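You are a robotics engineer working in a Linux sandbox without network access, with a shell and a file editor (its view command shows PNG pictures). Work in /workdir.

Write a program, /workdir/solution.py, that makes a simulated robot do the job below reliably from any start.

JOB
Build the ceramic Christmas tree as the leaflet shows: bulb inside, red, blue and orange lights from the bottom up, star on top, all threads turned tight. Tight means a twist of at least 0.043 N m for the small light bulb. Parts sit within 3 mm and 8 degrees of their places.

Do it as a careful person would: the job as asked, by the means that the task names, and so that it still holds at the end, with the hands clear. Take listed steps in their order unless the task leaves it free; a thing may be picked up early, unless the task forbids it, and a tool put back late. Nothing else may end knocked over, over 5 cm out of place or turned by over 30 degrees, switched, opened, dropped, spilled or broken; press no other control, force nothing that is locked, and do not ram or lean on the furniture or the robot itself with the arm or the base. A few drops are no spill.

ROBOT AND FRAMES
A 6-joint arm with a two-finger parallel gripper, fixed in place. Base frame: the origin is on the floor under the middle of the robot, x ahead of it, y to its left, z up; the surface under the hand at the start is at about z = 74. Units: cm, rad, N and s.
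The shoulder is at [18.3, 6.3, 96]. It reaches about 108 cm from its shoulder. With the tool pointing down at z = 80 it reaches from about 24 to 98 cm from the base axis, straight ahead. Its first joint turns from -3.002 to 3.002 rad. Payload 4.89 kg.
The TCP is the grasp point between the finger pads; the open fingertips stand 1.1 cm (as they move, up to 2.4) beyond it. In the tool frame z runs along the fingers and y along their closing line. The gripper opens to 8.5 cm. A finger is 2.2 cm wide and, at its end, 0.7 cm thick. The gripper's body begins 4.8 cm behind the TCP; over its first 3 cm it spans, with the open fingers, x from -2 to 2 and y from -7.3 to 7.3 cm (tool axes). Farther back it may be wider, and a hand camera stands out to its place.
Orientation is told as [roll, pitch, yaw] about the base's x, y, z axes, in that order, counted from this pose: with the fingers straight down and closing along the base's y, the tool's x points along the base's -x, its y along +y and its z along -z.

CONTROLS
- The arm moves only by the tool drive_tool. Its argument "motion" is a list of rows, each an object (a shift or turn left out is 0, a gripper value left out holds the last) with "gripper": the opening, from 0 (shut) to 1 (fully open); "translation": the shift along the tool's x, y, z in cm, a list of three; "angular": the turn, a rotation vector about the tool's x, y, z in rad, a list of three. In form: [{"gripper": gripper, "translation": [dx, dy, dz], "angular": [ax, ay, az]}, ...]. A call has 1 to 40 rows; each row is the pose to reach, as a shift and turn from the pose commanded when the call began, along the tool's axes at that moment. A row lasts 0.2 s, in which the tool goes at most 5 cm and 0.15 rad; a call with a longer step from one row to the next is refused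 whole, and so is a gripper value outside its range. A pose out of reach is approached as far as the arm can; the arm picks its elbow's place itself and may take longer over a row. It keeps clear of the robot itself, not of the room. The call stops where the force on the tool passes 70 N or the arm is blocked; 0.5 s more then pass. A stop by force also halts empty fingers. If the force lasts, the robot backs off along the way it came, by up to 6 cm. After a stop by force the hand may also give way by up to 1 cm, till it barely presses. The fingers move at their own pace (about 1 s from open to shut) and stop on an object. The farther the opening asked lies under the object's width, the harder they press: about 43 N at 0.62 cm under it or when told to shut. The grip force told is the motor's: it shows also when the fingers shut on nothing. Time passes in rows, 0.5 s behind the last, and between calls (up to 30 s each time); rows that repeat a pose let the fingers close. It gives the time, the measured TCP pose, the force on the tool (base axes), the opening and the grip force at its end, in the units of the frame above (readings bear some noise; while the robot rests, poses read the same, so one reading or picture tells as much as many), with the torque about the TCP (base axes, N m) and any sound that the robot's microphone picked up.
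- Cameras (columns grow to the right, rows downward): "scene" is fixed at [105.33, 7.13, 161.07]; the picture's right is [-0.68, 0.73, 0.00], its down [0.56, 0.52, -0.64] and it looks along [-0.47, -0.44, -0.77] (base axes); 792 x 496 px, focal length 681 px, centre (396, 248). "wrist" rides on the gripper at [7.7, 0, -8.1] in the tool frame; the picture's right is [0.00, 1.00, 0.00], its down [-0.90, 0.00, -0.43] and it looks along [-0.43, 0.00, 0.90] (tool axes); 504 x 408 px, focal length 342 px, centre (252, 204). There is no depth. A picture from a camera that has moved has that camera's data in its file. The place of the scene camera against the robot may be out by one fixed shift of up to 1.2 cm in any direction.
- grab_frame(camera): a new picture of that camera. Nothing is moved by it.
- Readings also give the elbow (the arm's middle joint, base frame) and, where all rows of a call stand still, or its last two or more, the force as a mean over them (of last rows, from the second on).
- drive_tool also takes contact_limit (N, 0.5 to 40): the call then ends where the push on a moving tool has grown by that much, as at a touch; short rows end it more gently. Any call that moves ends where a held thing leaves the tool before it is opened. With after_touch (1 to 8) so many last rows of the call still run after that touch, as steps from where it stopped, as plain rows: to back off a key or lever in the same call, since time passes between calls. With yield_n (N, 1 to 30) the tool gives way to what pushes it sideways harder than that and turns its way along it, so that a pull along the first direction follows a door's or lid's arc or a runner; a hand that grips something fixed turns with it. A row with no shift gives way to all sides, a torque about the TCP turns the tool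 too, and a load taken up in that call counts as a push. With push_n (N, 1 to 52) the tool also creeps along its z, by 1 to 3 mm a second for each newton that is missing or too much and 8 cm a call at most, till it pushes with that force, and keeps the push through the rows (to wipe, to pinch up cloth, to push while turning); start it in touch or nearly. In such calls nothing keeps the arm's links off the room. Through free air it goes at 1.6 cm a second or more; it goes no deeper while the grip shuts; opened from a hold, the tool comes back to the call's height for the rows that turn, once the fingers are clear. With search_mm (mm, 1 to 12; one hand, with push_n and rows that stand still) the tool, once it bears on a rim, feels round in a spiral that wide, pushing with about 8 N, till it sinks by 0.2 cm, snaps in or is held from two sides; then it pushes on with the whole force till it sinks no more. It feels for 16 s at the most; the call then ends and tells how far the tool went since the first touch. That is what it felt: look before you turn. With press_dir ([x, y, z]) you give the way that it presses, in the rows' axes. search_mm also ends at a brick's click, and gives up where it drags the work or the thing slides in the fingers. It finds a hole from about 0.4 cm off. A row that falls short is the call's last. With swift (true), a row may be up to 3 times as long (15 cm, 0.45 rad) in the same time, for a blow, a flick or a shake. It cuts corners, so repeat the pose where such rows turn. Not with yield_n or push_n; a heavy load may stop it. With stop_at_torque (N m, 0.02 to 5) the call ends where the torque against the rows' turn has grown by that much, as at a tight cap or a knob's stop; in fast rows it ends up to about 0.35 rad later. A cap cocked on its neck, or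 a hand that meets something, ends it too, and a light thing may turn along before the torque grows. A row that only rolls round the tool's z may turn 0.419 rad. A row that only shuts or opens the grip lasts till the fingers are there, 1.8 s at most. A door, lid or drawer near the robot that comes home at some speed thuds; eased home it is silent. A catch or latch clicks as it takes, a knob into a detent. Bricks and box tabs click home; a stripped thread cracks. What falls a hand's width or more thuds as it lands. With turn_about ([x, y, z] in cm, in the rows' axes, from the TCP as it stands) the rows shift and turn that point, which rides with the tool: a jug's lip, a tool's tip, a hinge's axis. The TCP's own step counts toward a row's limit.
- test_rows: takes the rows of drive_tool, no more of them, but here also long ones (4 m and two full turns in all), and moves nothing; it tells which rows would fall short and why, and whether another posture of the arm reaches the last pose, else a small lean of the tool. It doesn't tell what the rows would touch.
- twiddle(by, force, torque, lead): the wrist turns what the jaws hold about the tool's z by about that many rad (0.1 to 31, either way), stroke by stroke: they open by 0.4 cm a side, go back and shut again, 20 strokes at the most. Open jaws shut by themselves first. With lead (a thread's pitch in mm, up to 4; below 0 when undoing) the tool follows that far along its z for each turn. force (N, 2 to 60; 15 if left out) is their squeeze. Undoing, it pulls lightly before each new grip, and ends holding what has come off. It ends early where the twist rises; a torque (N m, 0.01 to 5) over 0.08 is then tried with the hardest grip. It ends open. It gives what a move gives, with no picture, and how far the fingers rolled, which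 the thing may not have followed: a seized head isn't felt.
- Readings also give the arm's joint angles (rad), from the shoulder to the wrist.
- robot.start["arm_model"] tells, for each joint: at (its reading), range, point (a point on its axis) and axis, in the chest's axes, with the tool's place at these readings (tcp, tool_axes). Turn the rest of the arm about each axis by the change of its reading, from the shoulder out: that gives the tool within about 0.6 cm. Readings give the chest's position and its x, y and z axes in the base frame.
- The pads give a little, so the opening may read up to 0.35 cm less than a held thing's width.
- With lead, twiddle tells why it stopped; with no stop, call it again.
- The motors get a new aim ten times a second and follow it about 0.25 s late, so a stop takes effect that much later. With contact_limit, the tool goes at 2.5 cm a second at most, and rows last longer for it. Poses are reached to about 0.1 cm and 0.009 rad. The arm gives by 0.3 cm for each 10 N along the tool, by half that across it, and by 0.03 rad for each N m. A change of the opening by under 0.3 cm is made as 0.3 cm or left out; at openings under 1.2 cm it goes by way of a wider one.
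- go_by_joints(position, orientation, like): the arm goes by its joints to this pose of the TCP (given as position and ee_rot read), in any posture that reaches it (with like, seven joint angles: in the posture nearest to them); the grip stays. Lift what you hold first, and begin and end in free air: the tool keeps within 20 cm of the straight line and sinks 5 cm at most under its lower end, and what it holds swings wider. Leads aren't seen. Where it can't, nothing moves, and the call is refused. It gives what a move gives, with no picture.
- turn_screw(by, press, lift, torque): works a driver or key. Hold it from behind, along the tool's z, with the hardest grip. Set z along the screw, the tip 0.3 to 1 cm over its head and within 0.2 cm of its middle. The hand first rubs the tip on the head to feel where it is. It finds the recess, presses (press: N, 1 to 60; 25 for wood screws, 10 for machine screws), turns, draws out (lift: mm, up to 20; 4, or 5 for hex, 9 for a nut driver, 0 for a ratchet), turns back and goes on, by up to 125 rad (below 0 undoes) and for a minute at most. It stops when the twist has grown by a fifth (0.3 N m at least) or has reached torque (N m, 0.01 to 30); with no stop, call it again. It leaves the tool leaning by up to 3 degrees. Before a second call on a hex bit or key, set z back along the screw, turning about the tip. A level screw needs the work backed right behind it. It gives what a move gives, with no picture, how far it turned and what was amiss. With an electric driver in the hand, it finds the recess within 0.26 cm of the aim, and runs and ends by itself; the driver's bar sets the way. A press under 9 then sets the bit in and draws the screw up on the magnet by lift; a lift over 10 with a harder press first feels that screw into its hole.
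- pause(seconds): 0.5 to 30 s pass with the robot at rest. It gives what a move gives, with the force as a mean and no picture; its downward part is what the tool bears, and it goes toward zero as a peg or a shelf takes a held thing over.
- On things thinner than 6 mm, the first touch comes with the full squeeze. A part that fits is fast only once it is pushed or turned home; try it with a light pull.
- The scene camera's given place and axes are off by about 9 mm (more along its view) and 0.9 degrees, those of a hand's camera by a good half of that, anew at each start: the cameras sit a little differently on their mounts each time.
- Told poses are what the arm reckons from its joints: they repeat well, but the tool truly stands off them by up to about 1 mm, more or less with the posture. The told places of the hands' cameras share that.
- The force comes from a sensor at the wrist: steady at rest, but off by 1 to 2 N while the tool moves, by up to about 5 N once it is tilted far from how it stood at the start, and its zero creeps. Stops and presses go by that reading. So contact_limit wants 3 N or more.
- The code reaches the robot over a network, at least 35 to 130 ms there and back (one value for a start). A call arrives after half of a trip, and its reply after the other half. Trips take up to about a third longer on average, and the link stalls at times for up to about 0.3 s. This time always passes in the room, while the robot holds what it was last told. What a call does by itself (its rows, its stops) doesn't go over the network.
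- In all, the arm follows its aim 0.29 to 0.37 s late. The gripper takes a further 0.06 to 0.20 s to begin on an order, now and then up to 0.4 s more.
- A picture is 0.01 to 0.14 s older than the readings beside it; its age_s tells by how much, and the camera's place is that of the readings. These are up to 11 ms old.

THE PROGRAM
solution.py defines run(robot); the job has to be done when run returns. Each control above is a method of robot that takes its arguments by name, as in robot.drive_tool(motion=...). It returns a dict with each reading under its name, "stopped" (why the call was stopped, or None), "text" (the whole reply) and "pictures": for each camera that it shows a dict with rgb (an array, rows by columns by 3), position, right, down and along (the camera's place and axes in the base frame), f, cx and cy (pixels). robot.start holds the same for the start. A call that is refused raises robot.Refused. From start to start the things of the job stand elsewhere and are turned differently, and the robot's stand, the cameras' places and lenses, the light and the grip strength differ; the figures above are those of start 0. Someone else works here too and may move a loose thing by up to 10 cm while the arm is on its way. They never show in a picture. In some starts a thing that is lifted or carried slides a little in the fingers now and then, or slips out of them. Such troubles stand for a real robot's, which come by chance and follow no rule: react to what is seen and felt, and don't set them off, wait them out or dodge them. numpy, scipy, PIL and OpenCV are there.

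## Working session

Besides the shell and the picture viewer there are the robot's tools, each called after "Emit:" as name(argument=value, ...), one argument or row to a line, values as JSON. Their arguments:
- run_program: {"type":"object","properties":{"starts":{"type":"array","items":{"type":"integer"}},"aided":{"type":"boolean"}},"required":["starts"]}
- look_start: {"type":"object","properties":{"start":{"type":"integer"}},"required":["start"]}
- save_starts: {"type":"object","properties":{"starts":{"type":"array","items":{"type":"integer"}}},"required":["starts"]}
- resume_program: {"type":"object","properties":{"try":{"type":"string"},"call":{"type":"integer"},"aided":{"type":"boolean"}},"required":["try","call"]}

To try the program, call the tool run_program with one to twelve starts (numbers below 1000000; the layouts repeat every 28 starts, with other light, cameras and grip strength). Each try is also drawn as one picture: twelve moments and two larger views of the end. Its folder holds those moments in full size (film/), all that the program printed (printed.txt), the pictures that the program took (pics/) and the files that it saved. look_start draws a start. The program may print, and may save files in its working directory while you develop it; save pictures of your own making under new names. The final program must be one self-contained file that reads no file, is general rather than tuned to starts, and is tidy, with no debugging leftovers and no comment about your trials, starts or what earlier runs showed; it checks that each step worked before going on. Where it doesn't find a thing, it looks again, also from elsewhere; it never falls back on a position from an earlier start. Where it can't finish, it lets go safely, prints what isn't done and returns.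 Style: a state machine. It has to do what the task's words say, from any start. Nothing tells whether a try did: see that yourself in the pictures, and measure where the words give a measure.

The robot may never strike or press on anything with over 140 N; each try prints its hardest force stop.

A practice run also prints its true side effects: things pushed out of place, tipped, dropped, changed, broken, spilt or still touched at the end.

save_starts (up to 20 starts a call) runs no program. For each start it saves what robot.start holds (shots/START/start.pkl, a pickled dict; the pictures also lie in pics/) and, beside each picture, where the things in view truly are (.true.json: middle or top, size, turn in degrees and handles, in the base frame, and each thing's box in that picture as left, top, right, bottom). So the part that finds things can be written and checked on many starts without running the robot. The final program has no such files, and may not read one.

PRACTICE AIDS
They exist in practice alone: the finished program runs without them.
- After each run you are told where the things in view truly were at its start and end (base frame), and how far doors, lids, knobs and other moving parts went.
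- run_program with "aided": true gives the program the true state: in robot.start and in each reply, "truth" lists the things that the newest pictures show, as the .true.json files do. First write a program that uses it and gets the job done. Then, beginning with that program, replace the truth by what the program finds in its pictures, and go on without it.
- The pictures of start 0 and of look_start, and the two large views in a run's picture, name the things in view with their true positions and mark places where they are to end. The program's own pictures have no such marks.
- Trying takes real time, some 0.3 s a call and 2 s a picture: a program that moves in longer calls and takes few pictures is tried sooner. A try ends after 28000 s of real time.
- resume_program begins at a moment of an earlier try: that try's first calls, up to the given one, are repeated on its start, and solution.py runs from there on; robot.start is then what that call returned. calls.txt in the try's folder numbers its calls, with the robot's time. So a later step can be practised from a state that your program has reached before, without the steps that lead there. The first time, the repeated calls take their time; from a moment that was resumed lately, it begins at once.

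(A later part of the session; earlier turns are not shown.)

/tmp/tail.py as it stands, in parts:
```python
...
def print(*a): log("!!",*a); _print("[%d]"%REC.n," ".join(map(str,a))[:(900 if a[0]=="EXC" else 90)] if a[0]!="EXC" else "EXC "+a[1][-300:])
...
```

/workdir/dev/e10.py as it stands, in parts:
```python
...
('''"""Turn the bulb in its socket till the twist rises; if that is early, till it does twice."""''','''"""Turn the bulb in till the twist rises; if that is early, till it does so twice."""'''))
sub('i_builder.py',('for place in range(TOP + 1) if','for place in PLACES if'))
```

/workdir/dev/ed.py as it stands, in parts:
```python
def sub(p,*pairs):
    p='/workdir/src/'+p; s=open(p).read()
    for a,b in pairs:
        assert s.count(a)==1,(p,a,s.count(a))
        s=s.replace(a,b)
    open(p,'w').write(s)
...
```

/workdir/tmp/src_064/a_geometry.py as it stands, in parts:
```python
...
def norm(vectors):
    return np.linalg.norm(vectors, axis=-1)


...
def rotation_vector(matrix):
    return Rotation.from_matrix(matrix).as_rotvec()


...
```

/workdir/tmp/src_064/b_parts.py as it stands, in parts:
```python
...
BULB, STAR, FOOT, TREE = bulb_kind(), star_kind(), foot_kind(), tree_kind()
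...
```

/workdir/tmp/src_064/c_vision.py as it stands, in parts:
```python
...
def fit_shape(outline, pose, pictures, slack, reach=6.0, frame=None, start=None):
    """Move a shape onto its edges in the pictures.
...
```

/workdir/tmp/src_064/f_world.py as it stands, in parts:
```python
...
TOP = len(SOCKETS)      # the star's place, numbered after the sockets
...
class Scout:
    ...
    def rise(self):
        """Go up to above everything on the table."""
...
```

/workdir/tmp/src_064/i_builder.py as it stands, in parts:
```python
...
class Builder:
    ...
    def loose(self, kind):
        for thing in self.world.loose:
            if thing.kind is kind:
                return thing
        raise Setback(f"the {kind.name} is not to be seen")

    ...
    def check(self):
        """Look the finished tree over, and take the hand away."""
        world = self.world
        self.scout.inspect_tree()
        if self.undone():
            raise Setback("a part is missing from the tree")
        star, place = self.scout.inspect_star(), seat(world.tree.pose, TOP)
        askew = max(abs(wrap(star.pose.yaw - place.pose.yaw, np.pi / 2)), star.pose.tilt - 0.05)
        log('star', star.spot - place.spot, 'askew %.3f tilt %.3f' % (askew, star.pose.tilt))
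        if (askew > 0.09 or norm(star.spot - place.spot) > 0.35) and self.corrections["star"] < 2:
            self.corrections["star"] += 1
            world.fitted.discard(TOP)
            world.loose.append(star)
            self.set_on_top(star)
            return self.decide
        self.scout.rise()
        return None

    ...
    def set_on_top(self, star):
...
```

```bash
cd /workdir; cat src/f_world.py
```

```text
# ---------------------------------------------------------------------------------------------
# What stands where
# ---------------------------------------------------------------------------------------------

TABLE_HEIGHT = 74.0     # a first guess; it is measured on the board
TALLEST = 30.0          # nothing on the table is taller
TOP = len(SOCKETS)      # the star's place, numbered after the sockets
PLACES = range(TOP + 1)


def seat(tree, place):
    """The kind of part that belongs at a numbered place on the tree, and its pose there."""
    if place == TOP:
        return Thing(STAR, tree @ Pose((TREE_HEIGHT - STAR.stem) * UP))
    colour, socket = SOCKETS[place]
    return Thing(LIGHTS[colour], tree @ Pose(socket - LIGHTS[colour].stem * UP))


class World:
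    """What is known of the table and the things on it."""

    def __init__(self):
        self.table = TABLE_HEIGHT
        self.corners = None     # of the table top
        self.stand = (ARM_BASE + ring(25.0, 0.0))[:, :2]    # round the room that the robot takes
        self.fence = None
        self.leaflet = self.board = self.foot = self.tree = None
        self.blocks = []
        self.loose = []         # lights, bulb and star that are not built in
        self.bulb = None        # the bulb, once it is in its socket
        self.bulb_tight = False
        self.fitted = set()     # the places on the tree that have their part

    @property
    def tree_on_foot(self):
        return self.tree is not None and self.tree.pose.p[2] > self.table + SEAT_HEIGHT / 2

    @property
    def rectangle(self):
        """The corners of the least rectangle round the table top, as far as it is traced."""
        return cv2.boxPoints(cv2.minAreaRect(np.float32(self.corners))).astype(float)

    def things(self, without=()):
        """All that is on the table but these; the parts on the tree go with it."""
        things = [self.leaflet, self.board, self.foot, self.tree, self.bulb]
        things = [thing for thing in things + self.blocks + self.loose
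                  if thing is not None and thing not in without]
        if self.tree in things:
            things += [seat(self.tree.pose, place) for place in self.fitted]
        return things

    def remove(self, thing):
        self.loose = [other for other in self.loose if other is not thing]
        self.foot, self.tree, self.bulb = (None if other is thing else other
                                           for other in (self.foot, self.tree, self.bulb))

    def put(self, thing):
        if thing.kind is FOOT:
            self.foot = thing
        elif thing.kind is TREE:
            self.tree = thing
        else:
            self.loose.append(thing)

    def move_tree(self, pose):
        """Take a new measure of the tree, turned by the quarter that keeps its places' numbers."""
        if self.tree is None:
            self.tree = Thing(TREE, pose)
        quarters = np.round(wrap(self.tree.pose.yaw - pose.yaw) / (np.pi / 2))
        self.tree.pose = pose @ upright((0.0, 0.0, 0.0), quarters * np.pi / 2)

    def obstacles(self, without=(), extra=()):
        things = self.things(without) + list(extra)
        return Obstacles(np.vstack([thing.surface for thing in things]), self.table, self.fence)

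    def around(self, thing):
        """The obstacles for taking a thing: all but itself and what is inside it."""
        inside = thing.kind is FOOT or (thing.kind is TREE and self.tree_on_foot)
        return self.obstacles([thing, self.foot, self.bulb] if inside else [thing])

    def headroom(self):
        """Obstacles for as long as the places of the things are not known."""
        return Obstacles(ARM_BASE[None], self.table + TALLEST - 2.5, self.fence)

    def on_table(self, points, margin=0.0):
        return depth_within(self.corners, points) > margin

    def spots(self, margin):
        """Points all over the table top, this far from its edges at least."""
        spots = np.stack(np.meshgrid(*map(np.arange, self.corners.min(0), self.corners.max(0),
                                          (1.5, 1.5)), [self.table]), -1).reshape(-1, 3)
        return spots[self.on_table(spots, margin)]

    def free_spots(self, radius, without=()):
        """Points of the table top that have this much free room round them."""
        spots = self.spots(radius + 1.0)
        taken = np.vstack([thing.surface for thing in self.things(without)])
        return spots[cKDTree(taken[:, :2]).query(spots[:, :2])[0] > radius]

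    def trace_table(self, pictures):
        everywhere = ARM_BASE[:2] + 1.25 * REACH * np.array([[-0.5, -1.0], [1.0, 1.0]])
        corners = Chart(pictures, self.table, everywhere).outline()
        if corners is None or len(corners) < 3:
            raise Setback("the table is not in view")
        self.corners = corners
        self.draw_fence(4.0)

    def draw_fence(self, margin):
        """Walls may stand anywhere but over the table and between its front and the robot."""
        sides = np.vstack([ConvexHull(shape).equations for shape in (self.corners, self.rectangle)])
        facing = sides[sides @ [*ARM_BASE[:2], 1.0] > 0]
        edges = [self.corners[self.corners @ side[:2] + side[2] > -10.0] for side in facing]
        front = max(edges, key=lambda edge: norm(np.ptp(edge, axis=0)), default=self.stand)
        self.fence = Fence(self.corners, np.vstack([front, self.stand]), margin)

    def settled(self, kind, pose):
        """A measured pose, put right by the fact that the part stands or lies on something."""
        spot = pose @ (kind.spot * UP)
        if pose.tilt < 0.3 and pose.p[2] < self.table + 0.45:
            return upright((spot[0], spot[1], self.table), pose.yaw)
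        if pose.tilt < 0.2 and self.in_hole(Thing(kind, pose)):
            return upright((spot[0], spot[1], self.table + WOOD_HEIGHT - kind.stem), pose.yaw)
        for height in self.table + kind.grip.width / 2 + np.array([0.0, WOOD_HEIGHT]):
            if pose.tilt > 1.2 and -1.0 < spot[2] - height < kind.grip.width / 2:
                axis = pose.axis * [1.0, 1.0, kind in LIGHTS.values()]
                return pose.turned(swing(pose.axis, axis), spot).shifted((height - spot[2]) * UP)
        return pose

    def in_hole(self, thing):
        """Whether the stem of a small part is in a hole of the board or of a block."""
        mouths = [*(self.board.pose @ BOARD_HOLES),
                  *(block.pose @ (WOOD_HEIGHT * UP) for block in self.blocks)]
        return norm(np.array(mouths) - thing.pose @ (thing.kind.stem * UP)).min() < 0.45

    def perched(self):
        """Lights that lean on something, and may fall at a touch."""
        return [thing for thing in self.loose if thing.kind in LIGHTS.values()
                and 0.1 < thing.pose.tilt < 0.9 and not self.in_hole(thing)]

    def may_be_loose(self, kind, place):
        """Whether a small part that is not built in can be at this place."""
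        if not self.on_table(place) or norm(self.leaflet.pose @ LEAFLET_FACE - place).min() < 0.9:
            return False
        if kind is BULB:
            return not self.bulb_tight and place[2] < self.table + 7.0
        if self.tree is not None and apart(place, self.tree.pose.p) < TREE_RADIUS + 2.0:
            *lights, star = (norm(seat(self.tree.pose, index).spot - place) for index in PLACES)
            return min(lights) > 0.7 and star > 1.5
        return place[2] < self.table + 8.0

    def find_loose(self, pictures):
        """The small parts that two or more of the pictures show anywhere but in their places."""
        found = []
        for kind in SMALL_KINDS:
            for place, views in triangulate(kind, pictures, self.table, self.table + TALLEST):
                if (not self.may_be_loose(kind, place)
                        or any(norm(place - other.spot) < 1.1 for other in found)):
                    continue
                pose, share = measure_small(kind, place, views, self.table)
                if (share > (0.65 if kind in LIGHTS.values() and len(views) < 4 else 0.5)
                        and self.may_be_loose(kind, Thing(kind, pose).spot)):
                    found.append(Thing(kind, self.settled(kind, pose)))
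        return found

    def missing(self):
        """The kinds of small parts of which fewer are known than the tree needs."""
        needed = collections.Counter([BULB] + [seat(Pose(), place).kind for place in PLACES])
        return list(needed - collections.Counter(thing.kind for thing in self.things()))


def in_frame(pose, points):
    """Which points the hand camera shows well from this tool pose, with the fingers open."""
    local = (pose @ WRIST_CAMERA).inverse() @ points
    across, down = np.abs(local[:, 0]) / local[:, 2], local[:, 1] / local[:, 2]
    return ((local[:, 2] > 0) & (norm(local) < 66.0) & (across < 0.68) & (down > -0.54)
            & ((down < 0.12) | ((across < 0.28) & (down < 0.5))))


def look_at(target, distance, heading, lean):
    """The tool pose from which the hand camera has the target just above the fingers."""
    camera = Pose(R=hand_axes(heading, lean)) @ WRIST_CAMERA
    return Pose(target - camera @ (distance * unit([0.0, -0.1, 1.0])), hand_axes(heading, lean))


class Scout:
    """Takes the pictures from which the world is known."""

    def __init__(self, arm, world):
        self.arm, self.world = arm, world
        self.chance = np.random.default_rng(1)      # so that each new look is from elsewhere
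        self.calibrated = False
        self.overviews = []     # the pictures from which the table is traced

    def leave_start(self):
        """Trace the table from afar, and draw the arm in from wherever a wall may be."""
        arm, world = self.arm, self.world
        self.overviews = [arm.scene_picture()]
        arm.scene_camera.balance(self.overviews, self.overviews[0].colours_round_lights())
        world.trace_table(self.overviews)
        arm.move(self.place_above(arm.aim), 2.5)
        parts = np.vstack([arm.pose.p, Posture([arm.pose]).links[0]])
        world.stand = np.vstack([world.stand, *(parts[:, None] + ring(8.0, 0.0, 8))[..., :2]])
        self.overviews.append(arm.scene_picture())      # it shows what the arm was hiding
        world.trace_table(self.overviews)

    def place_above(self, axes):
        """A pose over everything on the table, drawn in as far as reach and walls ask for."""
        here, inward = self.arm.pose.p, -level(Posture([self.arm.pose]).pan[0])
        top = np.r_[here[:2], max(here[2], self.world.table + TALLEST + 5.0)]
        goals = [Pose(top + step * inward, axes)
                 for step in np.arange(0.0, max(apart(here, ARM_BASE) - 32.0, 1.0), 2.0)]
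        gaps = self.world.headroom().gaps(goals, FULL_OPENING)
        return goals[np.argmax(np.minimum(gaps, 1.5) + np.minimum(Posture(goals).spare, 1.0))]

    def rise(self):
        """Go up to above everything on the table."""
        arm, world = self.arm, self.world
        if arm.pose.p[2] > world.table + TALLEST + 4.5:
            return
        goal = self.place_above(hand_axes(bearing(arm.pose.p - ARM_BASE)))
        if world.board is None or find_path(arm.pose, goal, world.obstacles(), arm.opening) is None:
            arm.move(self.place_above(arm.aim), 0.5, touch=10.0)
        else:
            arm.travel(goal, world.obstacles())

    def sweep(self):
        """Pictures from above that show each part of the table from several sides."""
        arm, world = self.arm, self.world
        scene, pictures, poses = arm.scene_picture(), [], []
        for _ in range(14):
            pose = self.next_overview(poses)
            if pose is None:
                break
            if not arm.try_travel(pose, world.headroom(), FULL_OPENING):
                world.draw_fence(2.0)
                continue
            poses.append(pose)
            pictures.append(arm.picture())
            if not self.calibrated:
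                samples = [picture.colours_at(world.spots(4.0)) for picture in pictures]
                arm.camera.balance(pictures, np.vstack(samples))
            if len(self.overviews) < 40:
                self.overviews.append(pictures[-1])
                world.trace_table(self.overviews)
        world.draw_fence(1.0)
        return scene, pictures

    def next_overview(self, poses):
        """The tool pose that adds most to what these show of the table; None if none adds much."""
        world, whole, uniform = self.world, self.world.rectangle, self.chance.uniform
        spots = np.c_[uniform(whole.min(0), whole.max(0), (900, 2)), np.full(900, world.table)]
        spots = spots[(depth_within(whole, spots) > 0.0) & (apart(spots, ARM_BASE) < REACH)]
        spots[::4, 2] += TREE_HEIGHT
        counts = sum((in_frame(pose, spots) for pose in poses), np.zeros(len(spots), int))
        worth = np.interp(counts, [0, 1, 2, 3], [1.0, 1.0, 0.5, 0.0]) / len(spots)
        worth[~world.on_table(spots, -3.0)] *= 5.0      # corners that have not been traced

        places = ARM_BASE + uniform(-90.0, 90.0, (6000, 3))
        places[:, 2] = world.table + TALLEST + uniform(4.0, 11.0, len(places))
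        places = places[(world.fence.depth(places) > 4.0) & (apart(places, ARM_BASE) > 35.0)]
        options = [Pose(place, hand_axes(uniform(-np.pi, np.pi), uniform(-0.4, 0.45)))
                   for place in places]
        eyes = [(pose @ WRIST_CAMERA).p for pose in poses]
        options = [pose for pose, gap in zip(options, world.headroom().gaps(options, FULL_OPENING))
                   if gap > 2.9 and all(apart((pose @ WRIST_CAMERA).p, eye) > 14.0 for eye in eyes)]
        gains, here = [worth @ in_frame(pose, spots) for pose in options], station(self.arm.pose)
        if not options or max(gains) < 0.035:
            return None
        return max(zip(options, gains), key=lambda option: option[1] * (
            1.0 - 0.003 * effort(station(option[0]), here)))[0]

    def circle(self, target, distance, count, radius=1.5, variety=0.6, obstacles=None):
        """Pictures of a thing of this radius from sides that are `variety` rad apart."""
        arm, obstacles = self.arm, obstacles or self.world.obstacles()
        ranges = self.chance.uniform(1.0, 1.9, 700)
        options = [look_at(target, distance * factor, self.chance.uniform(-np.pi, np.pi),
                           self.chance.uniform(-0.45, 0.6)) for factor in ranges]
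        eyes = np.array([(pose @ WRIST_CAMERA).p for pose in options])
        usable = obstacles.gaps(options, FULL_OPENING, raised=2.5) > 2.0
        usable[usable] = obstacles.in_sight(eyes[usable], target, radius)
        options = [pose for pose, good in zip(options, usable) if good]
        if len(options) < count:
            raise Setback("no place to look from")
        stations, sights = np.array([station(pose) for pose in options]), eyes[usable] - target
        drawback = 0.4 * ranges[usable]
        drawback += np.maximum(angle_between(sights, UP) - 0.75, 0.0)
        novelty, pictures = np.full(len(options), variety), []
        for _ in range(3):      # a place to which no way leads is replaced by another
            chosen = []
            for _ in range(count - len(pictures)):
                last = stations[chosen[-1]] if chosen else station(arm.pose)
                chosen.append(np.argmax(novelty - drawback - 0.003 * effort(stations, last)))
                turn = np.abs(stations[:, 3] - stations[chosen[-1], 3]) if count > 4 else 0.0
                novelty = np.minimum(novelty, angle_between(sights, sights[chosen[-1]]) + turn / 4)
                drawback[chosen[-1]] = np.inf
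            while chosen:
                chosen.sort(key=lambda index: -effort(stations[index], station(arm.pose)))
                if arm.try_travel(options[chosen.pop()], obstacles, FULL_OPENING):
                    pictures.append(arm.picture())
        if len(pictures) < max(count - 1, 2):
            raise Setback("no free way to a place to look from")
        return pictures

    def survey(self):
        """Find everything anew."""
        world = self.world
        if world.corners is None:
            self.leave_start()
        self.rise()
        scene, pictures = self.sweep()
        rough = self.find(TREE, Chart([scene] + pictures, world.table, world.corners), [0.0])
        pictures += self.circle(rough.pose.p + 10.0 * UP, 32.0, 2, obstacles=world.headroom())
        self.find_large(Chart(pictures, world.table, world.corners))
        if not self.calibrated:
            pictures += self.calibrate()
        for thing in [world.leaflet] + world.blocks:
            thing.pose = measure_flat(thing, pictures, 1.5 * ON_TABLE, 9.0)[0]
        world.board.pose = measure_board(world.board.pose, pictures)[0]
        world.loose = world.find_loose(pictures)
        if world.tree_on_foot or world.fitted:
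            self.inspect_tree()
        if not world.tree_on_foot:
            self.inspect_foot()
        self.search(pictures)

    def search(self, pictures):
        """Look from other places, and under the branches, for as long as a part is missing."""
        world = self.world
        for _ in range(2):
            if not world.missing():
                return
            log('missing', [kind.name for kind in world.missing()])
            pictures += self.sweep()[1]
            for spot in world.foot.pose @ ring(FOOT_RADIUS + 1.2, 1.0, 6):
                with contextlib.suppress(Setback):
                    pictures += self.circle(spot, 22.0, 2)
            world.loose = [thing for thing in world.find_loose(pictures)
                           if thing.kind is not BULB or world.bulb is None]

    @staticmethod
    def find(kind, chart, yaws, avoid=()):
        pose, score = chart.search(kind, yaws, avoid)
        if score < (0.3 if kind is TREE else 0.5):
            raise Setback(f"the {kind.name} is not to be seen")
        return Thing(kind, pose)

    def find_large(self, chart):
        world = self.world
        rough = self.find(TREE, chart, [0.0]).pose.p
        views = [picture for picture in chart.pictures if picture.shows(rough + 8.0 * UP)]
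        heights = [world.table] + [world.table + SEAT_HEIGHT] * world.bulb_tight
        pose, count = measure_tree(rough, heights, views)
        if count < 7:
            raise Setback("the tree is not to be seen standing")
        world.move_tree(pose)
        treeless = Chart(chart.pictures, world.table, world.corners, world.tree)
        world.leaflet = self.find(LEAFLET, treeless, np.arange(0.0, 2 * np.pi, 0.04))
        if not world.tree_on_foot:
            world.foot = self.find(FOOT, chart, [0.0])
        elif apart(world.foot.pose.p, pose.p) > 3.5:
            world.foot.pose = upright((*pose.p[:2], world.table))
        board = self.find(BOARD, chart, np.arange(0.0, np.pi, 0.06))
        world.board, world.blocks = board, []
        avoid = [(board.pose @ [x, 0.0, 0.0], 9.0) for x in (-2.0, 2.0)]
        for _ in range(2):
            pose, score = chart.search(BLOCK, np.arange(0.0, np.pi / 2, 0.13), avoid)
            world.blocks += [Thing(BLOCK, pose)] * int(score > 0.5)
            avoid.append((pose.p, 5.5))

    def calibrate(self):
        """Learn how the hand camera sits, and the height of the table, from the board."""
        world, camera = self.world, self.arm.camera
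        unknown = [Thing(STAR, block.pose.shifted(0.8 * UP)) for block in world.blocks]
        pictures = self.circle(world.board.pose @ (WOOD_HEIGHT * UP), 22.0, 7, variety=1.5,
                               obstacles=world.obstacles(extra=unknown))
        pose, self.calibrated = calibrate(camera, world.board.pose, pictures)
        if not self.calibrated:
            camera.mount = Pose()
            raise Setback("the holes of the board do not fit the pictures")
        for thing in [world.leaflet, world.foot] + world.blocks:
            thing.pose.p[2] = pose.p[2]
        world.board.pose, world.table = pose, pose.p[2]
        return pictures

    def inspect(self, thing):
        """Measure a loose part, and its neighbours, from near by; False if it has moved."""
        world, before = self.world, thing.spot
        others = [other for other in world.loose + [world.bulb] if other not in (None, thing)]
        fresh = [seen for seen in world.find_loose(self.circle(before, 17.0, 2, 3.2, 0.55))
                 if not any(other.kind is seen.kind and norm(other.spot - seen.spot) < 1.2
                            for other in others)]
        same = min((seen for seen in fresh if seen.kind is thing.kind), default=None,
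                   key=lambda seen: norm(seen.spot - before))
        if same is None:
            raise Setback(f"the {thing.kind.name} is not where it was")
        thing.pose = same.pose
        world.loose += [seen for seen in fresh if seen is not same and seen.kind is not BULB]
        return norm(thing.spot - before) < 1.0

    def inspect_foot(self):
        """Measure the foot, and see whether the bulb is in its socket."""
        world = self.world
        pictures = self.circle(world.foot.pose @ (SOCKET_HEIGHT * UP), 20.0, 3, radius=5.5)
        for reach in (14.0, 36.0):
            rough = Thing(FOOT, measure_flat(world.foot, pictures, reach=reach)[0])
            pose, share = measure_flat(rough, pictures, reach=5.0)
            if share > 0.5:
                break
        else:
            raise Setback("the foot is not where it was")
        world.foot.pose = pose
        if socket_is_empty(world.foot.pose, pictures):
            world.bulb, world.bulb_tight = None, False
        else:
            depth = THREAD_LENGTH if world.bulb_tight else BULB.stem
            world.bulb = Thing(BULB, world.foot.pose @ Pose((SOCKET_HEIGHT - depth) * UP))
            world.loose = [thing for thing in world.loose if thing.kind is not BULB]

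    def inspect_star(self):
        """Measure the star on the top of the tree."""
        place = seat(self.world.tree.pose, TOP)
        pose, share = measure_small(STAR, place.spot, self.circle(place.spot, 17.0, 2, 4.0, 0.7),
                                    place.pose.p[2])
        if share < 0.5:
            raise Setback("the star is not on the tree")
        return Thing(STAR, pose)

    def inspect_tree(self):
        """Measure the tree, and see which of its places have their part."""
        world = self.world
        known, in_work = world.tree.pose, world.tree_on_foot or world.fitted
        pictures = self.circle(known @ (12.0 * UP), 27.0, 4 if in_work else 2,
                               radius=19.0, variety=0.9)
        pose, count = measure_tree(known.p, [known.p[2]], pictures, 1.5)
        if count < 3 * len(pictures):
            raise Setback("the tree is not where it was")
        world.move_tree(pose)
        if in_work:
            self.count_parts(pictures)

    def count_parts(self, pictures):
        """Judge each place of the tree by the pictures in which nothing hides it."""
        world = self.world
        parts = [seat(world.tree.pose, place) for place in PLACES]
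        for place, part in enumerate(parts):
            others = [world.tree] + [parts[other] for other in world.fitted - {place}]
            screen = Obstacles(np.vstack([thing.surface for thing in others]), world.table, None)
            views = [picture for picture in pictures if picture.shows(part.spot, 20)
                     and screen.in_sight(picture.pose.p, part.spot, 0.7)[0]]
            stray = any(norm(thing.spot - part.spot) < 1.6 for thing in world.loose)
            if stray or (views and not shows_colour(part, views)):
                world.fitted.discard(place)
            elif views:
                world.fitted.add(place)
```

```bash
cd /workdir; cat src/e_find.py; sed -n 80,112p runs/065_start338/log.txt
```

```text
# ---------------------------------------------------------------------------------------------
# Finding the large things
# ---------------------------------------------------------------------------------------------

def frame_points(length, width, z, count):
    """Points round a rectangle, clear of its corners."""
    pairs = list(itertools.product((-0.5, 0.5), np.linspace(-0.38, 0.38, count)))
    return np.array([[side * length, share * width, z] for side, share in pairs]
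                    + [[share * length, side * width, z] for side, share in pairs])


# What is to be seen on and round each thing: (points, colour, weight), the weights adding to one.
SIGNS = {
    TREE: [(ring(7.0, 1.0, 8), "green", 0.35), (ring(4.0, 9.0, 8), "green", 0.25),
           (ring(1.5, 15.0, 4), "green", 0.15), (ring(0.5, 19.0, 4), "green", 0.25),
           (ring(3.5, 20.0, 8), "green", -0.25), (ring(11.5, 1.0, 8), "green", -0.3)],
    FOOT: [(ring(4.8, 3.0, 10), "white", 0.35), (ring(6.5, 1.0, 10), "white", 0.2),
           (ring(0.4, 5.0, 4), "dark", 0.2), (ring(9.0, 1.0, 12), "table", 0.25)],
    BOARD: [(frame_points(16.3, 12.7, 2.0, 4), "wood", 0.45), (ring(3.5, 2.0, 6), "wood", 0.2),
            (frame_points(20.5, 17.0, 2.0, 4), "table", 0.35)],
    BLOCK: [(frame_points(4.6, 4.6, 2.0, 3), "wood", 0.6),
            (frame_points(8.0, 8.0, 2.0, 3), "table", 0.4)],
    LEAFLET: [(np.array([on_leaflet(*place) for place in LEAFLET_TREES]), "green", 0.7),
              (np.array([on_leaflet(*place) for place in LEAFLET_BLANKS]), "paper", 0.3),
              (np.array([on_leaflet(*place) for place in LEAFLET_BLANKS]), "table", -0.2),
              (line([-18.0, -2.5, 0.0], [18.0, -2.5, 0.0], 7.0), "table", 0.1),
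              (np.array([[-24.0, 2.0, 0.0], [24.0, 2.0, 0.0]]), "table", 0.1)],
}


class Chart:
    """A plan of the table on which pictures vote for the colour at each place and height."""

    CELL = 0.5

    def __init__(self, pictures, table, corners, without=None):
        """A thing that is given as `without` has no vote, and hides what is behind it."""
        self.pictures, self.table, self.votes = pictures, table, {}
        self.covers = [np.zeros(picture.hidden.shape, np.uint8) for picture in pictures]
        for picture, cover in zip(pictures, self.covers):
            if without is not None and picture.depth(without.surface).max() > 3.0:
                paint_hull(cover, picture.project(without.surface))
        low, high = corners.min(0) - 8.0, corners.max(0) + 8.0
        self.cells = np.stack(np.meshgrid(*map(np.arange, low, high, [self.CELL] * 2)), -1)

    def share(self, colour, height):
        """The share of the pictures in which each cell has the colour at this height."""
        key = colour, round(height * 2) / 2
        if key not in self.votes:
            points = np.dstack([self.cells, np.full(self.cells.shape[:2], self.table + key[1])])
            hits, shown = np.zeros((2, *self.cells.shape[:2]), np.float32)
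            for picture, cover in zip(self.pictures, self.covers):
                pixels = picture.project(points)
                seen = picture.open_at(pixels) & (picture.depth(points) > 3.0)
                seen &= picture.lookup(cover, pixels) == 0
                shown += seen
                hits += seen & picture.lookup(picture.mask(colour), pixels)
            self.votes[key] = (hits + 0.1) / (shown + 0.4)
        return self.votes[key]

    def outline(self):
        """Corners of the table top, as far as it has been seen; None if it is not in view."""
        top = cv2.morphologyEx((self.share("table", 0.0) > 0.45).astype(np.uint8), cv2.MORPH_OPEN,
                               np.ones((9, 9), np.uint8))
        labels = cv2.connectedComponents(top)[1]
        areas = np.bincount(labels[apart(self.cells, ARM_BASE) < REACH])[1:]
        if not areas.any():
            return None
        large = 1 + np.flatnonzero(areas > 0.25 * areas.max())
        cells = self.cells[np.isin(labels, large)].astype(np.float32)
        return cv2.approxPolyDP(cv2.convexHull(cells), 1.0, True)[:, 0].astype(float)

    def search(self, kind, yaws, avoid=()):
        """The pose at which the signs of a thing fit best, and their score (0 to 1)."""
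        free = np.ones(self.cells.shape[:2], bool)
        for place, radius in avoid:
            free &= apart(self.cells, place) > radius
        best = -1.0, None
        for yaw in yaws:
            score = np.zeros(free.shape, np.float32)
            for points, colour, weight in SIGNS[kind]:
                for x, y, z in upright((0.0, 0.0, 0.0), yaw) @ points:
                    shift = np.float32([[1, 0, -x / self.CELL], [0, 1, -y / self.CELL]])
                    score += weight / len(points) * cv2.warpAffine(self.share(colour, z), shift,
                                                                   free.shape[::-1])
            score = cv2.GaussianBlur(score, (0, 0), 1.0) * free
            cell = np.unravel_index(np.argmax(score), score.shape)
            if score[cell] > best[0]:
                best = score[cell], upright((*self.cells[cell], self.table), yaw)
        return best[::-1]


def dot_sightings(pictures, pattern, place, diameter):
    """The dark dots in each picture that are about as large as a hole near this place."""
    sightings = []
    for picture in pictures:
        pixels, sizes = picture.dots()
        sizes = sizes * picture.depth(place) / picture.focal
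        fitting = (sizes > 0.5 * diameter) & (sizes < 1.9 * diameter)
        sightings.append((picture, pixels[fitting], np.arange(len(pattern))))
    return sightings


def calibrate(camera, board, pictures):
    """Fit the camera's mount and the board's pose together to the holes of the board."""
    def unpack(values):
        camera.mount = Pose(values[:3], rotation(values[3:6]))
        return upright(board.p + values[6:9], board.yaw + values[9])

    def errors(values):
        holes = unpack(values) @ BOARD_HOLES
        return np.concatenate([(picture.project(holes[indices]) - pixels).ravel()
                               for picture, indices, pixels in pairs] + [0.3 * values[:6] / slack])

    slack = np.array([0.5, 0.5, 0.5, 0.01, 0.01, 0.01])
    sightings = dot_sightings(pictures, BOARD_HOLES, board.p, 2 * BOARD_HOLE_RADIUS)
    state = np.r_[camera.mount.p, rotation_vector(camera.mount.R), np.zeros(4)]
    for tolerance in (2.0, 0.8, 0.3):
        pairs = pair_up(unpack(state) @ BOARD_HOLES, sightings, tolerance)
        fit = least_squares(errors, state, loss="soft_l1", f_scale=0.5, x_scale="jac")
        state = fit.x
    misses = errors(state)[:-6]
    doubt = 0.2 * np.sqrt(np.diag(np.linalg.pinv(fit.jac.T @ fit.jac))[:3]).max()
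    log('calibrated', len(misses), 'median %.2f doubt %.3f' % (np.median(np.abs(misses)), doubt), state[:3], board.p[2] + state[8])
    return unpack(state), len(misses) >= 90 and np.median(np.abs(misses)) < 0.4 and doubt < 0.04


ON_TABLE = np.array([1.0, 1.0, 0.02, 1e-3, 1e-3, 0.1])      # slack of a thing that stands flat


def measure_flat(thing, pictures, slack=ON_TABLE, reach=7.0):
    """Fit the outline of a thing that stands on the table; returns the pose and its fit."""
    corners = thing.pose @ np.vstack([piece for piece, _ in thing.kind.outline])
    pictures = [picture for picture in pictures
                if picture.depth(corners).min() > 5.0 and picture.shows(corners).any()]
    return fit_shape(thing.kind.outline, thing.pose, pictures, slack, reach)


def measure_board(pose, pictures):
    """The board's pose from its holes, and how many sightings of them there were."""
    sightings = dot_sightings(pictures, BOARD_HOLES, pose.p, 2 * BOARD_HOLE_RADIUS)
    pose, pairs = fit_pattern(BOARD_HOLES, pose, sightings, ON_TABLE, (1.5, 0.5, 0.3))
    return pose, sum(len(indices) for _, indices, _ in pairs)


def tree_sightings(pictures, place):
    """The pattern of the tree's sockets and lights, and where the pictures show such things."""
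    sockets = SOCKET_MOUTHS
    sightings = dot_sightings(pictures, sockets, place + 8.0 * UP, 2 * SOCKET_RADIUS)
    for colour, kind in LIGHTS.items():
        indices = [len(sockets) + k for k, socket in enumerate(SOCKETS) if socket[0] == colour]
        sightings += [(picture, picture.patches(colour)[0], indices) for picture in pictures]
    return np.vstack([sockets, sockets + (kind.spot - kind.stem) * UP]), sightings


def measure_tree(rough, heights, pictures, within=4.5):
    """The upright tree's pose near a place, and how many sockets were seen to agree with it."""
    pattern, sightings = tree_sightings(pictures, rough)
    offsets = np.arange(-within, within + 0.1, 0.5)
    guesses = [upright((rough[0] + x, rough[1] + y, z), yaw) for x in offsets for y in offsets
               for z in heights for yaw in np.arange(0.0, np.pi / 2, 0.07)]
    guess = guesses[np.argmax(match_pattern(pattern, guesses, sightings, 0.7))]
    pose, pairs = fit_pattern(pattern, guess, sightings, np.array([1, 1, 0.3, 0.015, 0.015, 0.2]))
    return pose, sum(len(indices) for _, indices, _ in pairs)


def shows_colour(part, pictures):
    """Whether most of the pictures have the part's colour at its middle."""
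    colour = "brass" if part.kind is STAR else part.kind.colour     # edge on, the star is pale
    return colour_share(colour, part.spot + ring(0.2, 0.0, 6), pictures) > 0.4


def socket_is_empty(foot, pictures):
    """Whether the pictures look into the dark mouth of the foot's socket."""
    return colour_share("dark", foot @ ring(0.55, SOCKET_HEIGHT + 0.3, 12), pictures) > 0.4


def find_hole(picture, hole):
    """Where the picture shows the mouth of a hole."""
    mouth = hole.mouth
    if hole.colour and colour_share(hole.colour, mouth + ring(0.9, -0.3, 12), [picture]) < 0.6:
        raise Setback("the hole is not where it was")
    if hole.radius is None:
        return mouth
    pixels = dot_sightings([picture], [mouth], mouth, 2 * hole.radius)[0][1]
    places = [place for place in picture.on_plane(pixels, mouth[2]) if apart(place, mouth) < 0.7]
    return min(places, key=lambda place: apart(place, mouth), default=mouth)


def grip_frame(point, hand):
    """Axes at the grip of a held part: level along the pads, across them, and up."""
    along = unit(np.cross(hand.R[:, 1], UP))
    return Pose(point, np.c_[along, np.cross(UP, along), UP])


def measure_held_tree(taken, frame, picture):
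    """The pose of the tree that was `taken` so, from its neck and the sockets in view."""
    def share(colour, radius):
        points = sockets[:, :, None] + ring(radius, 0.0, 8)
        return picture.lookup(picture.mask(colour), picture.project(points)).mean(2)

    guesses = [taken @ upright(-slide * UP, yaw) for slide in np.arange(-0.2, 2.4, 0.1)
               for yaw in np.arange(-0.75, 0.76, 0.025)]
    sockets = np.array([guess @ SOCKET_MOUTHS for guess in guesses])
    scores = share("dark", 0.25) * share("white", 0.6)
    best = np.argmax(scores.sum(1))
    outline = [(mouth + ring(SOCKET_RADIUS, 0.0, 16), "dark")
               for mouth in SOCKET_MOUTHS[scores[best] > 0.3]]
    if not outline:
        return taken
    return fit_shape(outline + TREE.outline[:1], taken, [picture],
                     (0.08, 0.04, 1.0, 1e-4, 0.01, 0.5), 6.0, frame, guesses[best])[0]


def measure_held(kind, taken, last, frame, picture):
    """The pose of a part that was `taken` so, and may have slid down or turned since.

    A swivel between the pads hardly shows, so it is believed only if it fits much better.
    """
    spin = 0.25 if kind is STAR else 1e-4
    (slid, plain), (swivelled, better) = (
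        fit_shape(kind.outline, taken, [picture], (1e-4, 0.05, 0.3, 0.08, swivel, spin), 10.0,
                  frame, last) for swivel in (1e-4, 0.15))
    log('share %.2f %.2f' % (plain, better))
    return swivelled if better > plain + 0.18 else slid


[392] STATE fit_light
[408] share 0.67 0.69
[408] held orange light [-0.    0.06  0.01] turn [ 0.  0. -0.]
[410] insert orange light lean 0.12 miss [0.03 0.  ] sunk 1.18/1.15 now [0.03 0.03] tilt 0.00
[413] STATE decide
[413] STATE fit_star
[422] tree before star [-0.03 -0.09  3.76]
[437] share 0.67 0.66
[437] held star [-0.    0.01  0.05] turn [0.01 0.   0.01]
[442] insert star lean 0.2 miss [0.03 0.  ] sunk 1.38/1.25 now [ 0.09 -0.  ] tilt 0.01
[445] STATE decide
[445] STATE check
[458] star [ 0.04 -0.06 -0.08] askew 0.232 tilt 0.007
[469] share 0.70 0.72
[469] held star [-0.    0.03  0.08] turn [ 0.01 -0.    0.08]
[471] share 0.70 0.71
[471] held star [-0.   -0.    0.06] turn [ 0.01 -0.    0.08]
[473] insert star lean 0.0 miss [0.03 0.  ] sunk 1.28/1.25 now [ 0.04 -0.03] tilt 0.00
[476] STATE decide
[476] STATE check
[489] star [ 0.02 -0.04 -0.1 ] askew 0.092 tilt 0.013
[499] share 0.68 0.70
[499] held star [-0.    0.01  0.03] turn [ 0.01 -0.    0.08]
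[501] share 0.70 0.72
[501] held star [-0.    0.02  0.01] turn [ 0.01 -0.    0.08]
[503] insert star lean 0.0 miss [0.03 0.  ] sunk 1.35/1.25 now [ 0.04 -0.05] tilt 0.00
[506] STATE decide
[506] STATE check
[520] star [ 0.03 -0.01 -0.07] askew 0.086 tilt 0.007
[521] !! The tree is built.
```

```bash
cd /workdir; cat src/b_parts.py; for d in runs/06[0-5]_*; do echo "$d: $(grep -E 'held star|\] star ' $d/log.txt | sed -E 's/.*turn (\[[^]]*\]).*/\1/; s/.*askew ([0-9.]+).*/ASK \1/' | tr '\n' ' ')"; done
```

```text
# ---------------------------------------------------------------------------------------------
# The parts. Each has its origin at its lower end and its z axis upward, as it is when built in.
# ---------------------------------------------------------------------------------------------

# Where the pads take a part: they close along the y axis of `frame`, till they are `width` apart.
Grip = collections.namedtuple("Grip", "frame width")


class Kind:
    """What a part looks like, what room it takes and how it is held."""

    def __init__(self, name, surface, outline=(), colour=None, spot=0.0, area=(0.0, 0.0),
                 grip_at=0.0, width=0.0, lying_grip=None, room=2.0, squeeze=9.0, balls=(),
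                 stem=0.0, weight=0.0):
        self.name = name
        self.surface = surface      # points on its surface
        self.outline = outline      # convex pieces as (corner points, colour)
        self.colour = colour        # the colour by which it is found
        self.spot = spot            # height of the middle of that colour
        self.area = area            # least and most of that colour that a camera sees, cm^2
        self.grip = Grip(Pose(grip_at * UP), width)     # for when it stands
        self.lying_grip = lying_grip
        self.room = room            # how far below its grip the pads may reach
        self.squeeze = squeeze      # how far under its width the fingers are asked to close
        self.balls = np.array(balls, float).reshape(-1, 4)  # spheres that cover it when carried
        self.stem = stem            # length of the end that goes into a hole
        self.weight = weight
        self.firm = max(weight + 1.5, 4.0)      # the push with which it is set down


class Thing:
    """A part at a place."""

    def __init__(self, kind, pose):
        self.kind = kind
        self.pose = pose

    @property
    def spot(self):
        return self.pose @ (self.kind.spot * UP)

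    @property
    def surface(self):
        return self.pose @ self.kind.surface

    @property
    def lies(self):
        return self.pose.tilt > 0.9


def light_kind(colour):
    stem = [(0.2, 0.0), (0.24, 0.1), (0.24, 1.2)]
    head = [(0.52, 1.15), (0.6, 1.6), (0.63, 2.1), (0.58, 2.6), (0.42, 3.15), (0.22, 3.58),
            (0.04, 3.8)]
    return Kind(colour + " light", shell(stem + head, 0.35),
                [(rings(head), colour), (rings(stem), colour)], colour, spot=2.15,
                area=(0.5, 4.6), grip_at=2.15, width=1.28, room=0.75, squeeze=0.53, stem=1.15,
                lying_grip=Grip(Pose(2.3 * UP), 1.28),
                balls=[(0, 0, 0.3, 0.3), (0, 0, 0.8, 0.3), (0, 0, 1.8, 0.7), (0, 0, 3.0, 0.7)])


def bulb_kind():
    thread = [(0.23, 0.02), (0.5, 0.3), (0.54, 0.6), (0.54, 1.6)]
    glass = [(0.57, 1.63), (0.94, 2.2), (1.06, 2.65), (1.11, 3.1), (1.11, 3.5), (1.03, 4.0),
             (0.93, 4.38), (0.59, 4.92), (0.1, 5.16)]
    return Kind("bulb", shell(thread + glass, 0.4),
                [(rings(glass), "white"), (rings(thread), "brass")], "white", spot=3.3,
                area=(2.5, 10.0), grip_at=3.15, width=2.2, squeeze=0.35, stem=0.9,
                lying_grip=Grip(Pose(3.3 * UP), 2.2),
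                balls=[(0, 0, 0.6, 0.65), (0, 0, 1.4, 0.7), (0, 0, 2.8, 1.2), (0, 0, 4.0, 1.2)])


def star_kind():
    """The star is flat in its own x-z plane. When it lies, it is held by its two lowest points."""
    middle = 4.2 * UP
    stalk = [(0.5, 1.2), (0.6, 1.5), (0.6, 2.6), (0.35, 3.3)]
    pin = [(0.22, 0.0), (0.27, 0.1), (0.27, 1.25)]
    hub = [middle + [0.0, 0.55, 0.0], middle - [0.0, 0.55, 0.0]]

    def corner(step, radius):
        return middle + radius * np.array([np.sin(step * np.pi / 5), 0, np.cos(step * np.pi / 5)])

    rays = [np.array([corner(k - 1, 1.05), corner(k, 2.5), corner(k + 1, 1.05)] + hub)
            for k in range(0, 10, 2)]
    edges = [line(ray[1], other, 0.4) for ray in rays for other in ray]
    return Kind("star", np.vstack(edges + [shell(pin + stalk, 0.4)]),
                [(piece, "yellow") for piece in rays + [rings(stalk), rings(pin)]], "yellow",
                spot=3.7, area=(1.5, 12.0), grip_at=2.35, width=1.2, room=0.7, squeeze=0.6,
                lying_grip=Grip(upright(2.55 * UP, np.pi / 2), 2.94), stem=1.25,
                balls=[(0, 0, 0.35, 0.35), (0, 0, 1.8, 0.7), (0, 0, 4.2, 2.5)])


SEAT_HEIGHT = 3.55      # the foot's shoulder, which the tree stands on
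SOCKET_HEIGHT = 5.7     # rim of the bulb's socket
THREAD_LENGTH = 1.6     # how deep the bulb sits when it is screwed home
FOOT_RADIUS = 7.2


def foot_kind():
    body = [(7.1, 0.0), (FOOT_RADIUS, 0.9), (6.0, SEAT_HEIGHT)]
    top = [(3.35, SEAT_HEIGHT), (3.1, 4.7), (2.8, 4.7), (2.8, 3.6)]
    socket = [(1.2, 3.6), (1.2, SOCKET_HEIGHT)]
    balls = [(*point, 1.4) for radius in (2.0, 4.0, 6.0) for point in ring(radius, 1.4, 18)]
    return Kind("foot", shell(body + top + socket + [(0.7, SOCKET_HEIGHT)], 0.5),
                [(rings(body), "white"), (rings(socket), "dark")],
                grip_at=5.1, room=0.7, width=2.4, weight=8.5, balls=balls)


TREE_HEIGHT = 19.9
TREE_RADIUS = 9.4
TIERS = {"red": (8.27, 3.6, 0.0), "blue": (6.28, 8.64, np.pi / 8),
         "orange": (4.38, 13.24, np.pi / 4)}   # radius, height and bearing of the first socket
SOCKETS = [(colour, radius * level(angle + k * np.pi / 2) + z * UP)
           for colour, (radius, z, angle) in TIERS.items() for k in range(4)]
SOCKET_MOUTHS = np.array([mouth for _, mouth in SOCKETS])
SOCKET_RADIUS = 0.42


def tree_kind():
    """Four cones of eight branches each, every other one turned by half a branch."""
    surface = [shell([(1.3, 16.4), (1.3, TREE_HEIGHT), (0.6, TREE_HEIGHT)], 0.45)]
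    for tier, (radius, low, high) in enumerate([(TREE_RADIUS, 0.0, 5.2), (7.35, 4.8, 10.0),
                                                (5.4, 9.5, 14.4), (3.2, 14.0, 16.8)]):
        for z in line([low], [high], 0.4)[:, 0]:
            corners = ring(radius - max(z - low - 0.9, 0.0) / 1.08, z, 16)
            corners[1 - tier % 2::2, :2] *= 0.79
            surface += [line(a, b, 0.45)[1:] for a, b in zip(corners, np.roll(corners, 1, 0))]
    surface += [place + shell([(0.8, -2.5), (0.75, 0.05)], 0.5) for _, place in SOCKETS]
    neck = rings([(1.28, 17.3), (1.28, 19.7), (1.1, TREE_HEIGHT)])
    crown = rings([(2.7, 15.2), (1.35, 17.5)])
    balls = [(*point, 2.2) for point in ring(7.4, 2.0, 16)]
    balls += [(0, 0, 6.5, 6.5), (0, 0, 11.0, 5.5), (0, 0, 2.0, 2.0)]
    return Kind("tree", np.vstack(surface), [(neck, "green"), (crown, "green")],
                grip_at=18.9, width=2.64, balls=balls, stem=1.15, weight=5.8)


WOOD_HEIGHT = 2.0
BOARD_HOLES = np.array([[x, y, WOOD_HEIGHT] for x in (-6.75, -2.25, 2.25, 6.75)
                        for y in (-5.0, 0.0, 5.0)])
BOARD_HOLE_RADIUS = 0.35
LEAFLET_SLOPE = np.array([0.0, np.cos(1.08), np.sin(1.08)])
LEAFLET_TREES = [(13.1, 4.1), (0.0, 4.0), (-13.2, 12.6), (0.0, 12.6), (13.2, 11.5), (13.2, 21.0)]
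LEAFLET_BLANKS = [(x, up) for x in (-18.5, -6.6, 6.6, 19.0) for up in (4.0, 12.6)]


def on_leaflet(across, up):
    return np.array([across, 0.0, 0.0]) + up * LEAFLET_SLOPE


LEAFLET_FACE = np.vstack([line(on_leaflet(x, 0.0), on_leaflet(x, 30.0), 0.75)
                          for x in np.linspace(-21.0, 21.0, 57)])


def leaflet_kind():
    """Its origin is the middle of the lower edge; it leans back along its own y."""
    stand = [line([x, y, 0.0], [x, y, 1.8 * min(y, 14.0)], 2.0)
             for x in (-21.0, 21.0) for y in np.arange(2.0, 20.0, 2.0)]
    corners = np.array([on_leaflet(x, up) for x in (-21.0, 21.0) for up in (0.0, 29.7)])
    return Kind("leaflet", np.vstack([LEAFLET_FACE] + stand), [(corners, "white")])


LIGHTS = {colour: light_kind(colour) for colour in TIERS}
BULB, STAR, FOOT, TREE = bulb_kind(), star_kind(), foot_kind(), tree_kind()
SMALL_KINDS = [*LIGHTS.values(), BULB, STAR]
BOARD = Kind("board", slab(17.9, 14.3, WOOD_HEIGHT))
BLOCK = Kind("block", slab(6.0, 6.0, WOOD_HEIGHT), [(slab(6.0, 6.0, WOOD_HEIGHT, 6.0), "wood")])
LEAFLET = leaflet_kind()


runs/060_start315: [ 0.03 -0.    0.04] ASK 0.008 
runs/061_start1018: [ 0.   -0.    0.02] ASK 0.001 
runs/061_start1024: [ 0.   -0.   -0.01] ASK 0.011 
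runs/061_start1061: [-0.01 -0.   -0.  ] ASK 0.005 
runs/061_start1085: [-0.   -0.   -0.02] ASK 0.005 
runs/061_start1121: [-0.01  0.   -0.01] ASK 0.002 
runs/061_start1140: [ 0.   -0.    0.03] ASK 0.006 
runs/061_start1149: [-0.01 -0.   -0.02] ASK 0.017 
runs/061_start1150: [ 0.   -0.    0.07] [ 0.   -0.    0.07] ASK 0.063 
runs/061_start1158: [ 0.   -0.    0.05] ASK 0.007 
runs/062_start325: [-0.02  0.   -0.02] ASK 0.006 
runs/063_start326: [-0.01  0.   -0.01] ASK 0.001 
runs/063_start327: [-0.01 -0.   -0.03] ASK 0.005 
runs/063_start328: [0.01 0.   0.02] ASK 0.011 
runs/063_start329: [ 0.   -0.    0.03] ASK 0.003 
runs/063_start330: [-0.01 -0.   -0.05] ASK 0.019 
runs/063_start331: [ 0.   -0.    0.01] ASK 0.010 
runs/063_start332: [-0.   -0.   -0.07] [-0.   -0.   -0.07] ASK 0.079 
runs/063_start333: [-0.01 -0.   -0.  ] ASK 0.003 
runs/063_start334: [0.01 0.   0.02] ASK 0.007 
runs/063_start335: [ 0.   -0.   -0.03] ASK 0.008 
runs/063_start336: 
runs/063_start337: [-0.   -0.   -0.01] ASK 0.012 
runs/064_start336: [ 0.01 -0.    0.01] ASK 0.006 
runs/065_start338: [0.01 0.   0.01] ASK 0.232 [ 0.01 -0.    0.08] [ 0.01 -0.    0.08] ASK 0.092 [ 0.01 -0.    0.08] [ 0.01 -0.    0.08] ASK 0.086 
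runs/065_start339: [-0.   -0.    0.03] ASK 0.003 
runs/065_start340: [ 0.   -0.    0.04] ASK 0.006 
runs/065_start341: [-0.   -0.    0.03] ASK 0.012 
runs/065_start344: [ 0.01 -0.    0.01] ASK 0.003 
runs/065_start346: [-0.01  0.    0.01] ASK 0.002 
runs/065_start356: [ 0.   -0.   -0.23] [ 0.    0.   -0.23] ASK 0.003 
runs/065_start362: [-0.01 -0.    0.05] ASK 0.011 
runs/065_start364: [ 0.   -0.    0.05] ASK 0.004 
runs/065_start372: [0.02 0.   0.  ] ASK 0.009 
runs/065_start392: [-0.01 -0.    0.05] ASK 0.006 
runs/065_start400: [-0.01 -0.   -0.02] ASK 0.005 
```

```bash
cd /workdir/dev; python - <<'E'
from ed import *
sub('e_find.py',('''    A swivel between the pads hardly shows, so it is believed only if it fits much better.
    """
    spin = 0.25 if kind is STAR else 1e-4
    (slid, plain), (swivelled, better) = (
        fit_shape(kind.outline, taken, [picture], (1e-4, 0.05, 0.3, 0.08, swivel, spin), 10.0,
                  frame, last) for swivel in (1e-4, 0.15))
''','''    A swivel between the pads hardly shows, so it is believed only if it fits much better, and
    a spin of the star only if it is large.
    """
    def fit(swivel, spin):
        slack = (1e-4, 0.05, 0.3, 0.08, swivel, spin)
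        return fit_shape(kind.outline, taken, [picture], slack, 10.0, frame, last)

    spun = kind is STAR and abs(rotation_vector(fit(1e-4, 0.25)[0].R @ taken.R.T)[2]) > 0.13
    (slid, plain), (swivelled, better) = (fit(swivel, 0.25 if spun else 1e-4)
                                          for swivel in (1e-4, 0.15))
'''))
sub('i_builder.py',('''        if (askew > 0.09 or norm(star.spot - place.spot) > 0.35) and self.corrections["star"] < 2:
            self.corrections["star"] += 1
            world.fitted.discard(TOP)
            world.loose.append(star)
            self.set_on_top(star)
            return self.decide
        self.scout.rise()
''','''        if askew > 0.09 or norm(star.spot - place.spot) > 0.35:
            if self.corrections["star"] < 3:
                self.corrections["star"] += 1
                world.fitted.discard(TOP)
                world.loose.append(star)
                self.set_on_top(star)
                return self.decide
            print("The star may not sit quite straight.")
        self.scout.rise()
'''))
E
tail -32 ../runs/065_start364/log.txt; python calls.py 065_start364 560 576
```

```text
[490] STATE decide
[490] STATE fit_light
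[505] share 0.63 0.61
[505] held orange light [ 0.   -0.    0.06] turn [ 0. -0. -0.]
[507] insert orange light lean 0.12 miss [0.03 0.  ] sunk 1.10/1.15 now [ 0.02 -0.  ] tilt 0.02
[510] STATE decide
[510] STATE fit_light
[526] share 0.72 0.78
[526] held orange light [0.   0.03 0.11] turn [ 0.06 -0.    0.  ]
[528] insert orange light lean 0.12 miss [0.03 0.  ] sunk 1.05/1.15 now [ 0.05 -0.  ] tilt 0.06
[531] STATE decide
[531] STATE fit_star
[540] tree before star [-0.2   0.02  3.66]
[540] STATE decide
[540] STATE centre_tree
[561] tree on foot [ 0.06 -0.06  3.7 ] tilt 0.002
[561] STATE decide
[561] STATE fit_star
[569] tree before star [ 0.06 -0.05  3.68]
[573] !! fit_star: the star is not where it was
[573] STATE recover
[573] STATE survey
[617] STATE decide
[617] STATE fit_star
[626] tree before star [ 0.04 -0.06  3.68]
[641] share 0.57 0.58
[641] held star [-0.    0.    0.09] turn [ 0.   -0.    0.05]
[646] insert star lean 0.2 miss [0.03 0.  ] sunk 1.31/1.25 now [0.06 0.02] tilt 0.01
[649] STATE decide
[649] STATE check
[663] star [-0.   -0.09 -0.01] askew 0.004 tilt 0.015
[663] !! The tree is built.
560 drive 16   [65.03, -51.85, 107.49] 8.49 0.1 [-0.3, 0.9, -1.1] 
561 pic []
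562 drive 7   [67.82, -51.51, 106.89] 8.49 0.1 [-0.1, 1.2, -0.3] 
563 pic []
564 drive 13   [67.95, -43.41, 107.11] 8.49 0.0 [-0.6, 0.1, -0.9] 
565 pic []
566 drive 14   [60.81, -47.97, 107.6] 8.49 0.0 [-0.1, 0.8, -1.3] 
567 pic []
568 drive 15   [57.74, -55.64, 105.48] 8.49 0.2 [0.1, 1.1, -0.9] 
569 pic []
570 drive 8   [51.69, -56.74, 87.62] 8.49 0.1 [0.0, 0.7, -0.4] 
571 pic []
572 drive 12   [50.51, -57.51, 86.68] 8.49 0.0 [0.3, 1.4, -0.8] 
573 pic []
574 drive 21   [50.51, -57.57, 109.06] 8.49 0.0 [-0.1, 0.6, -1.4] 
575 pic []
576 drive 7   [50.4, -60.75, 114.55] 8.49 0.1 [-0.1, 0.9, -1.2] 
```

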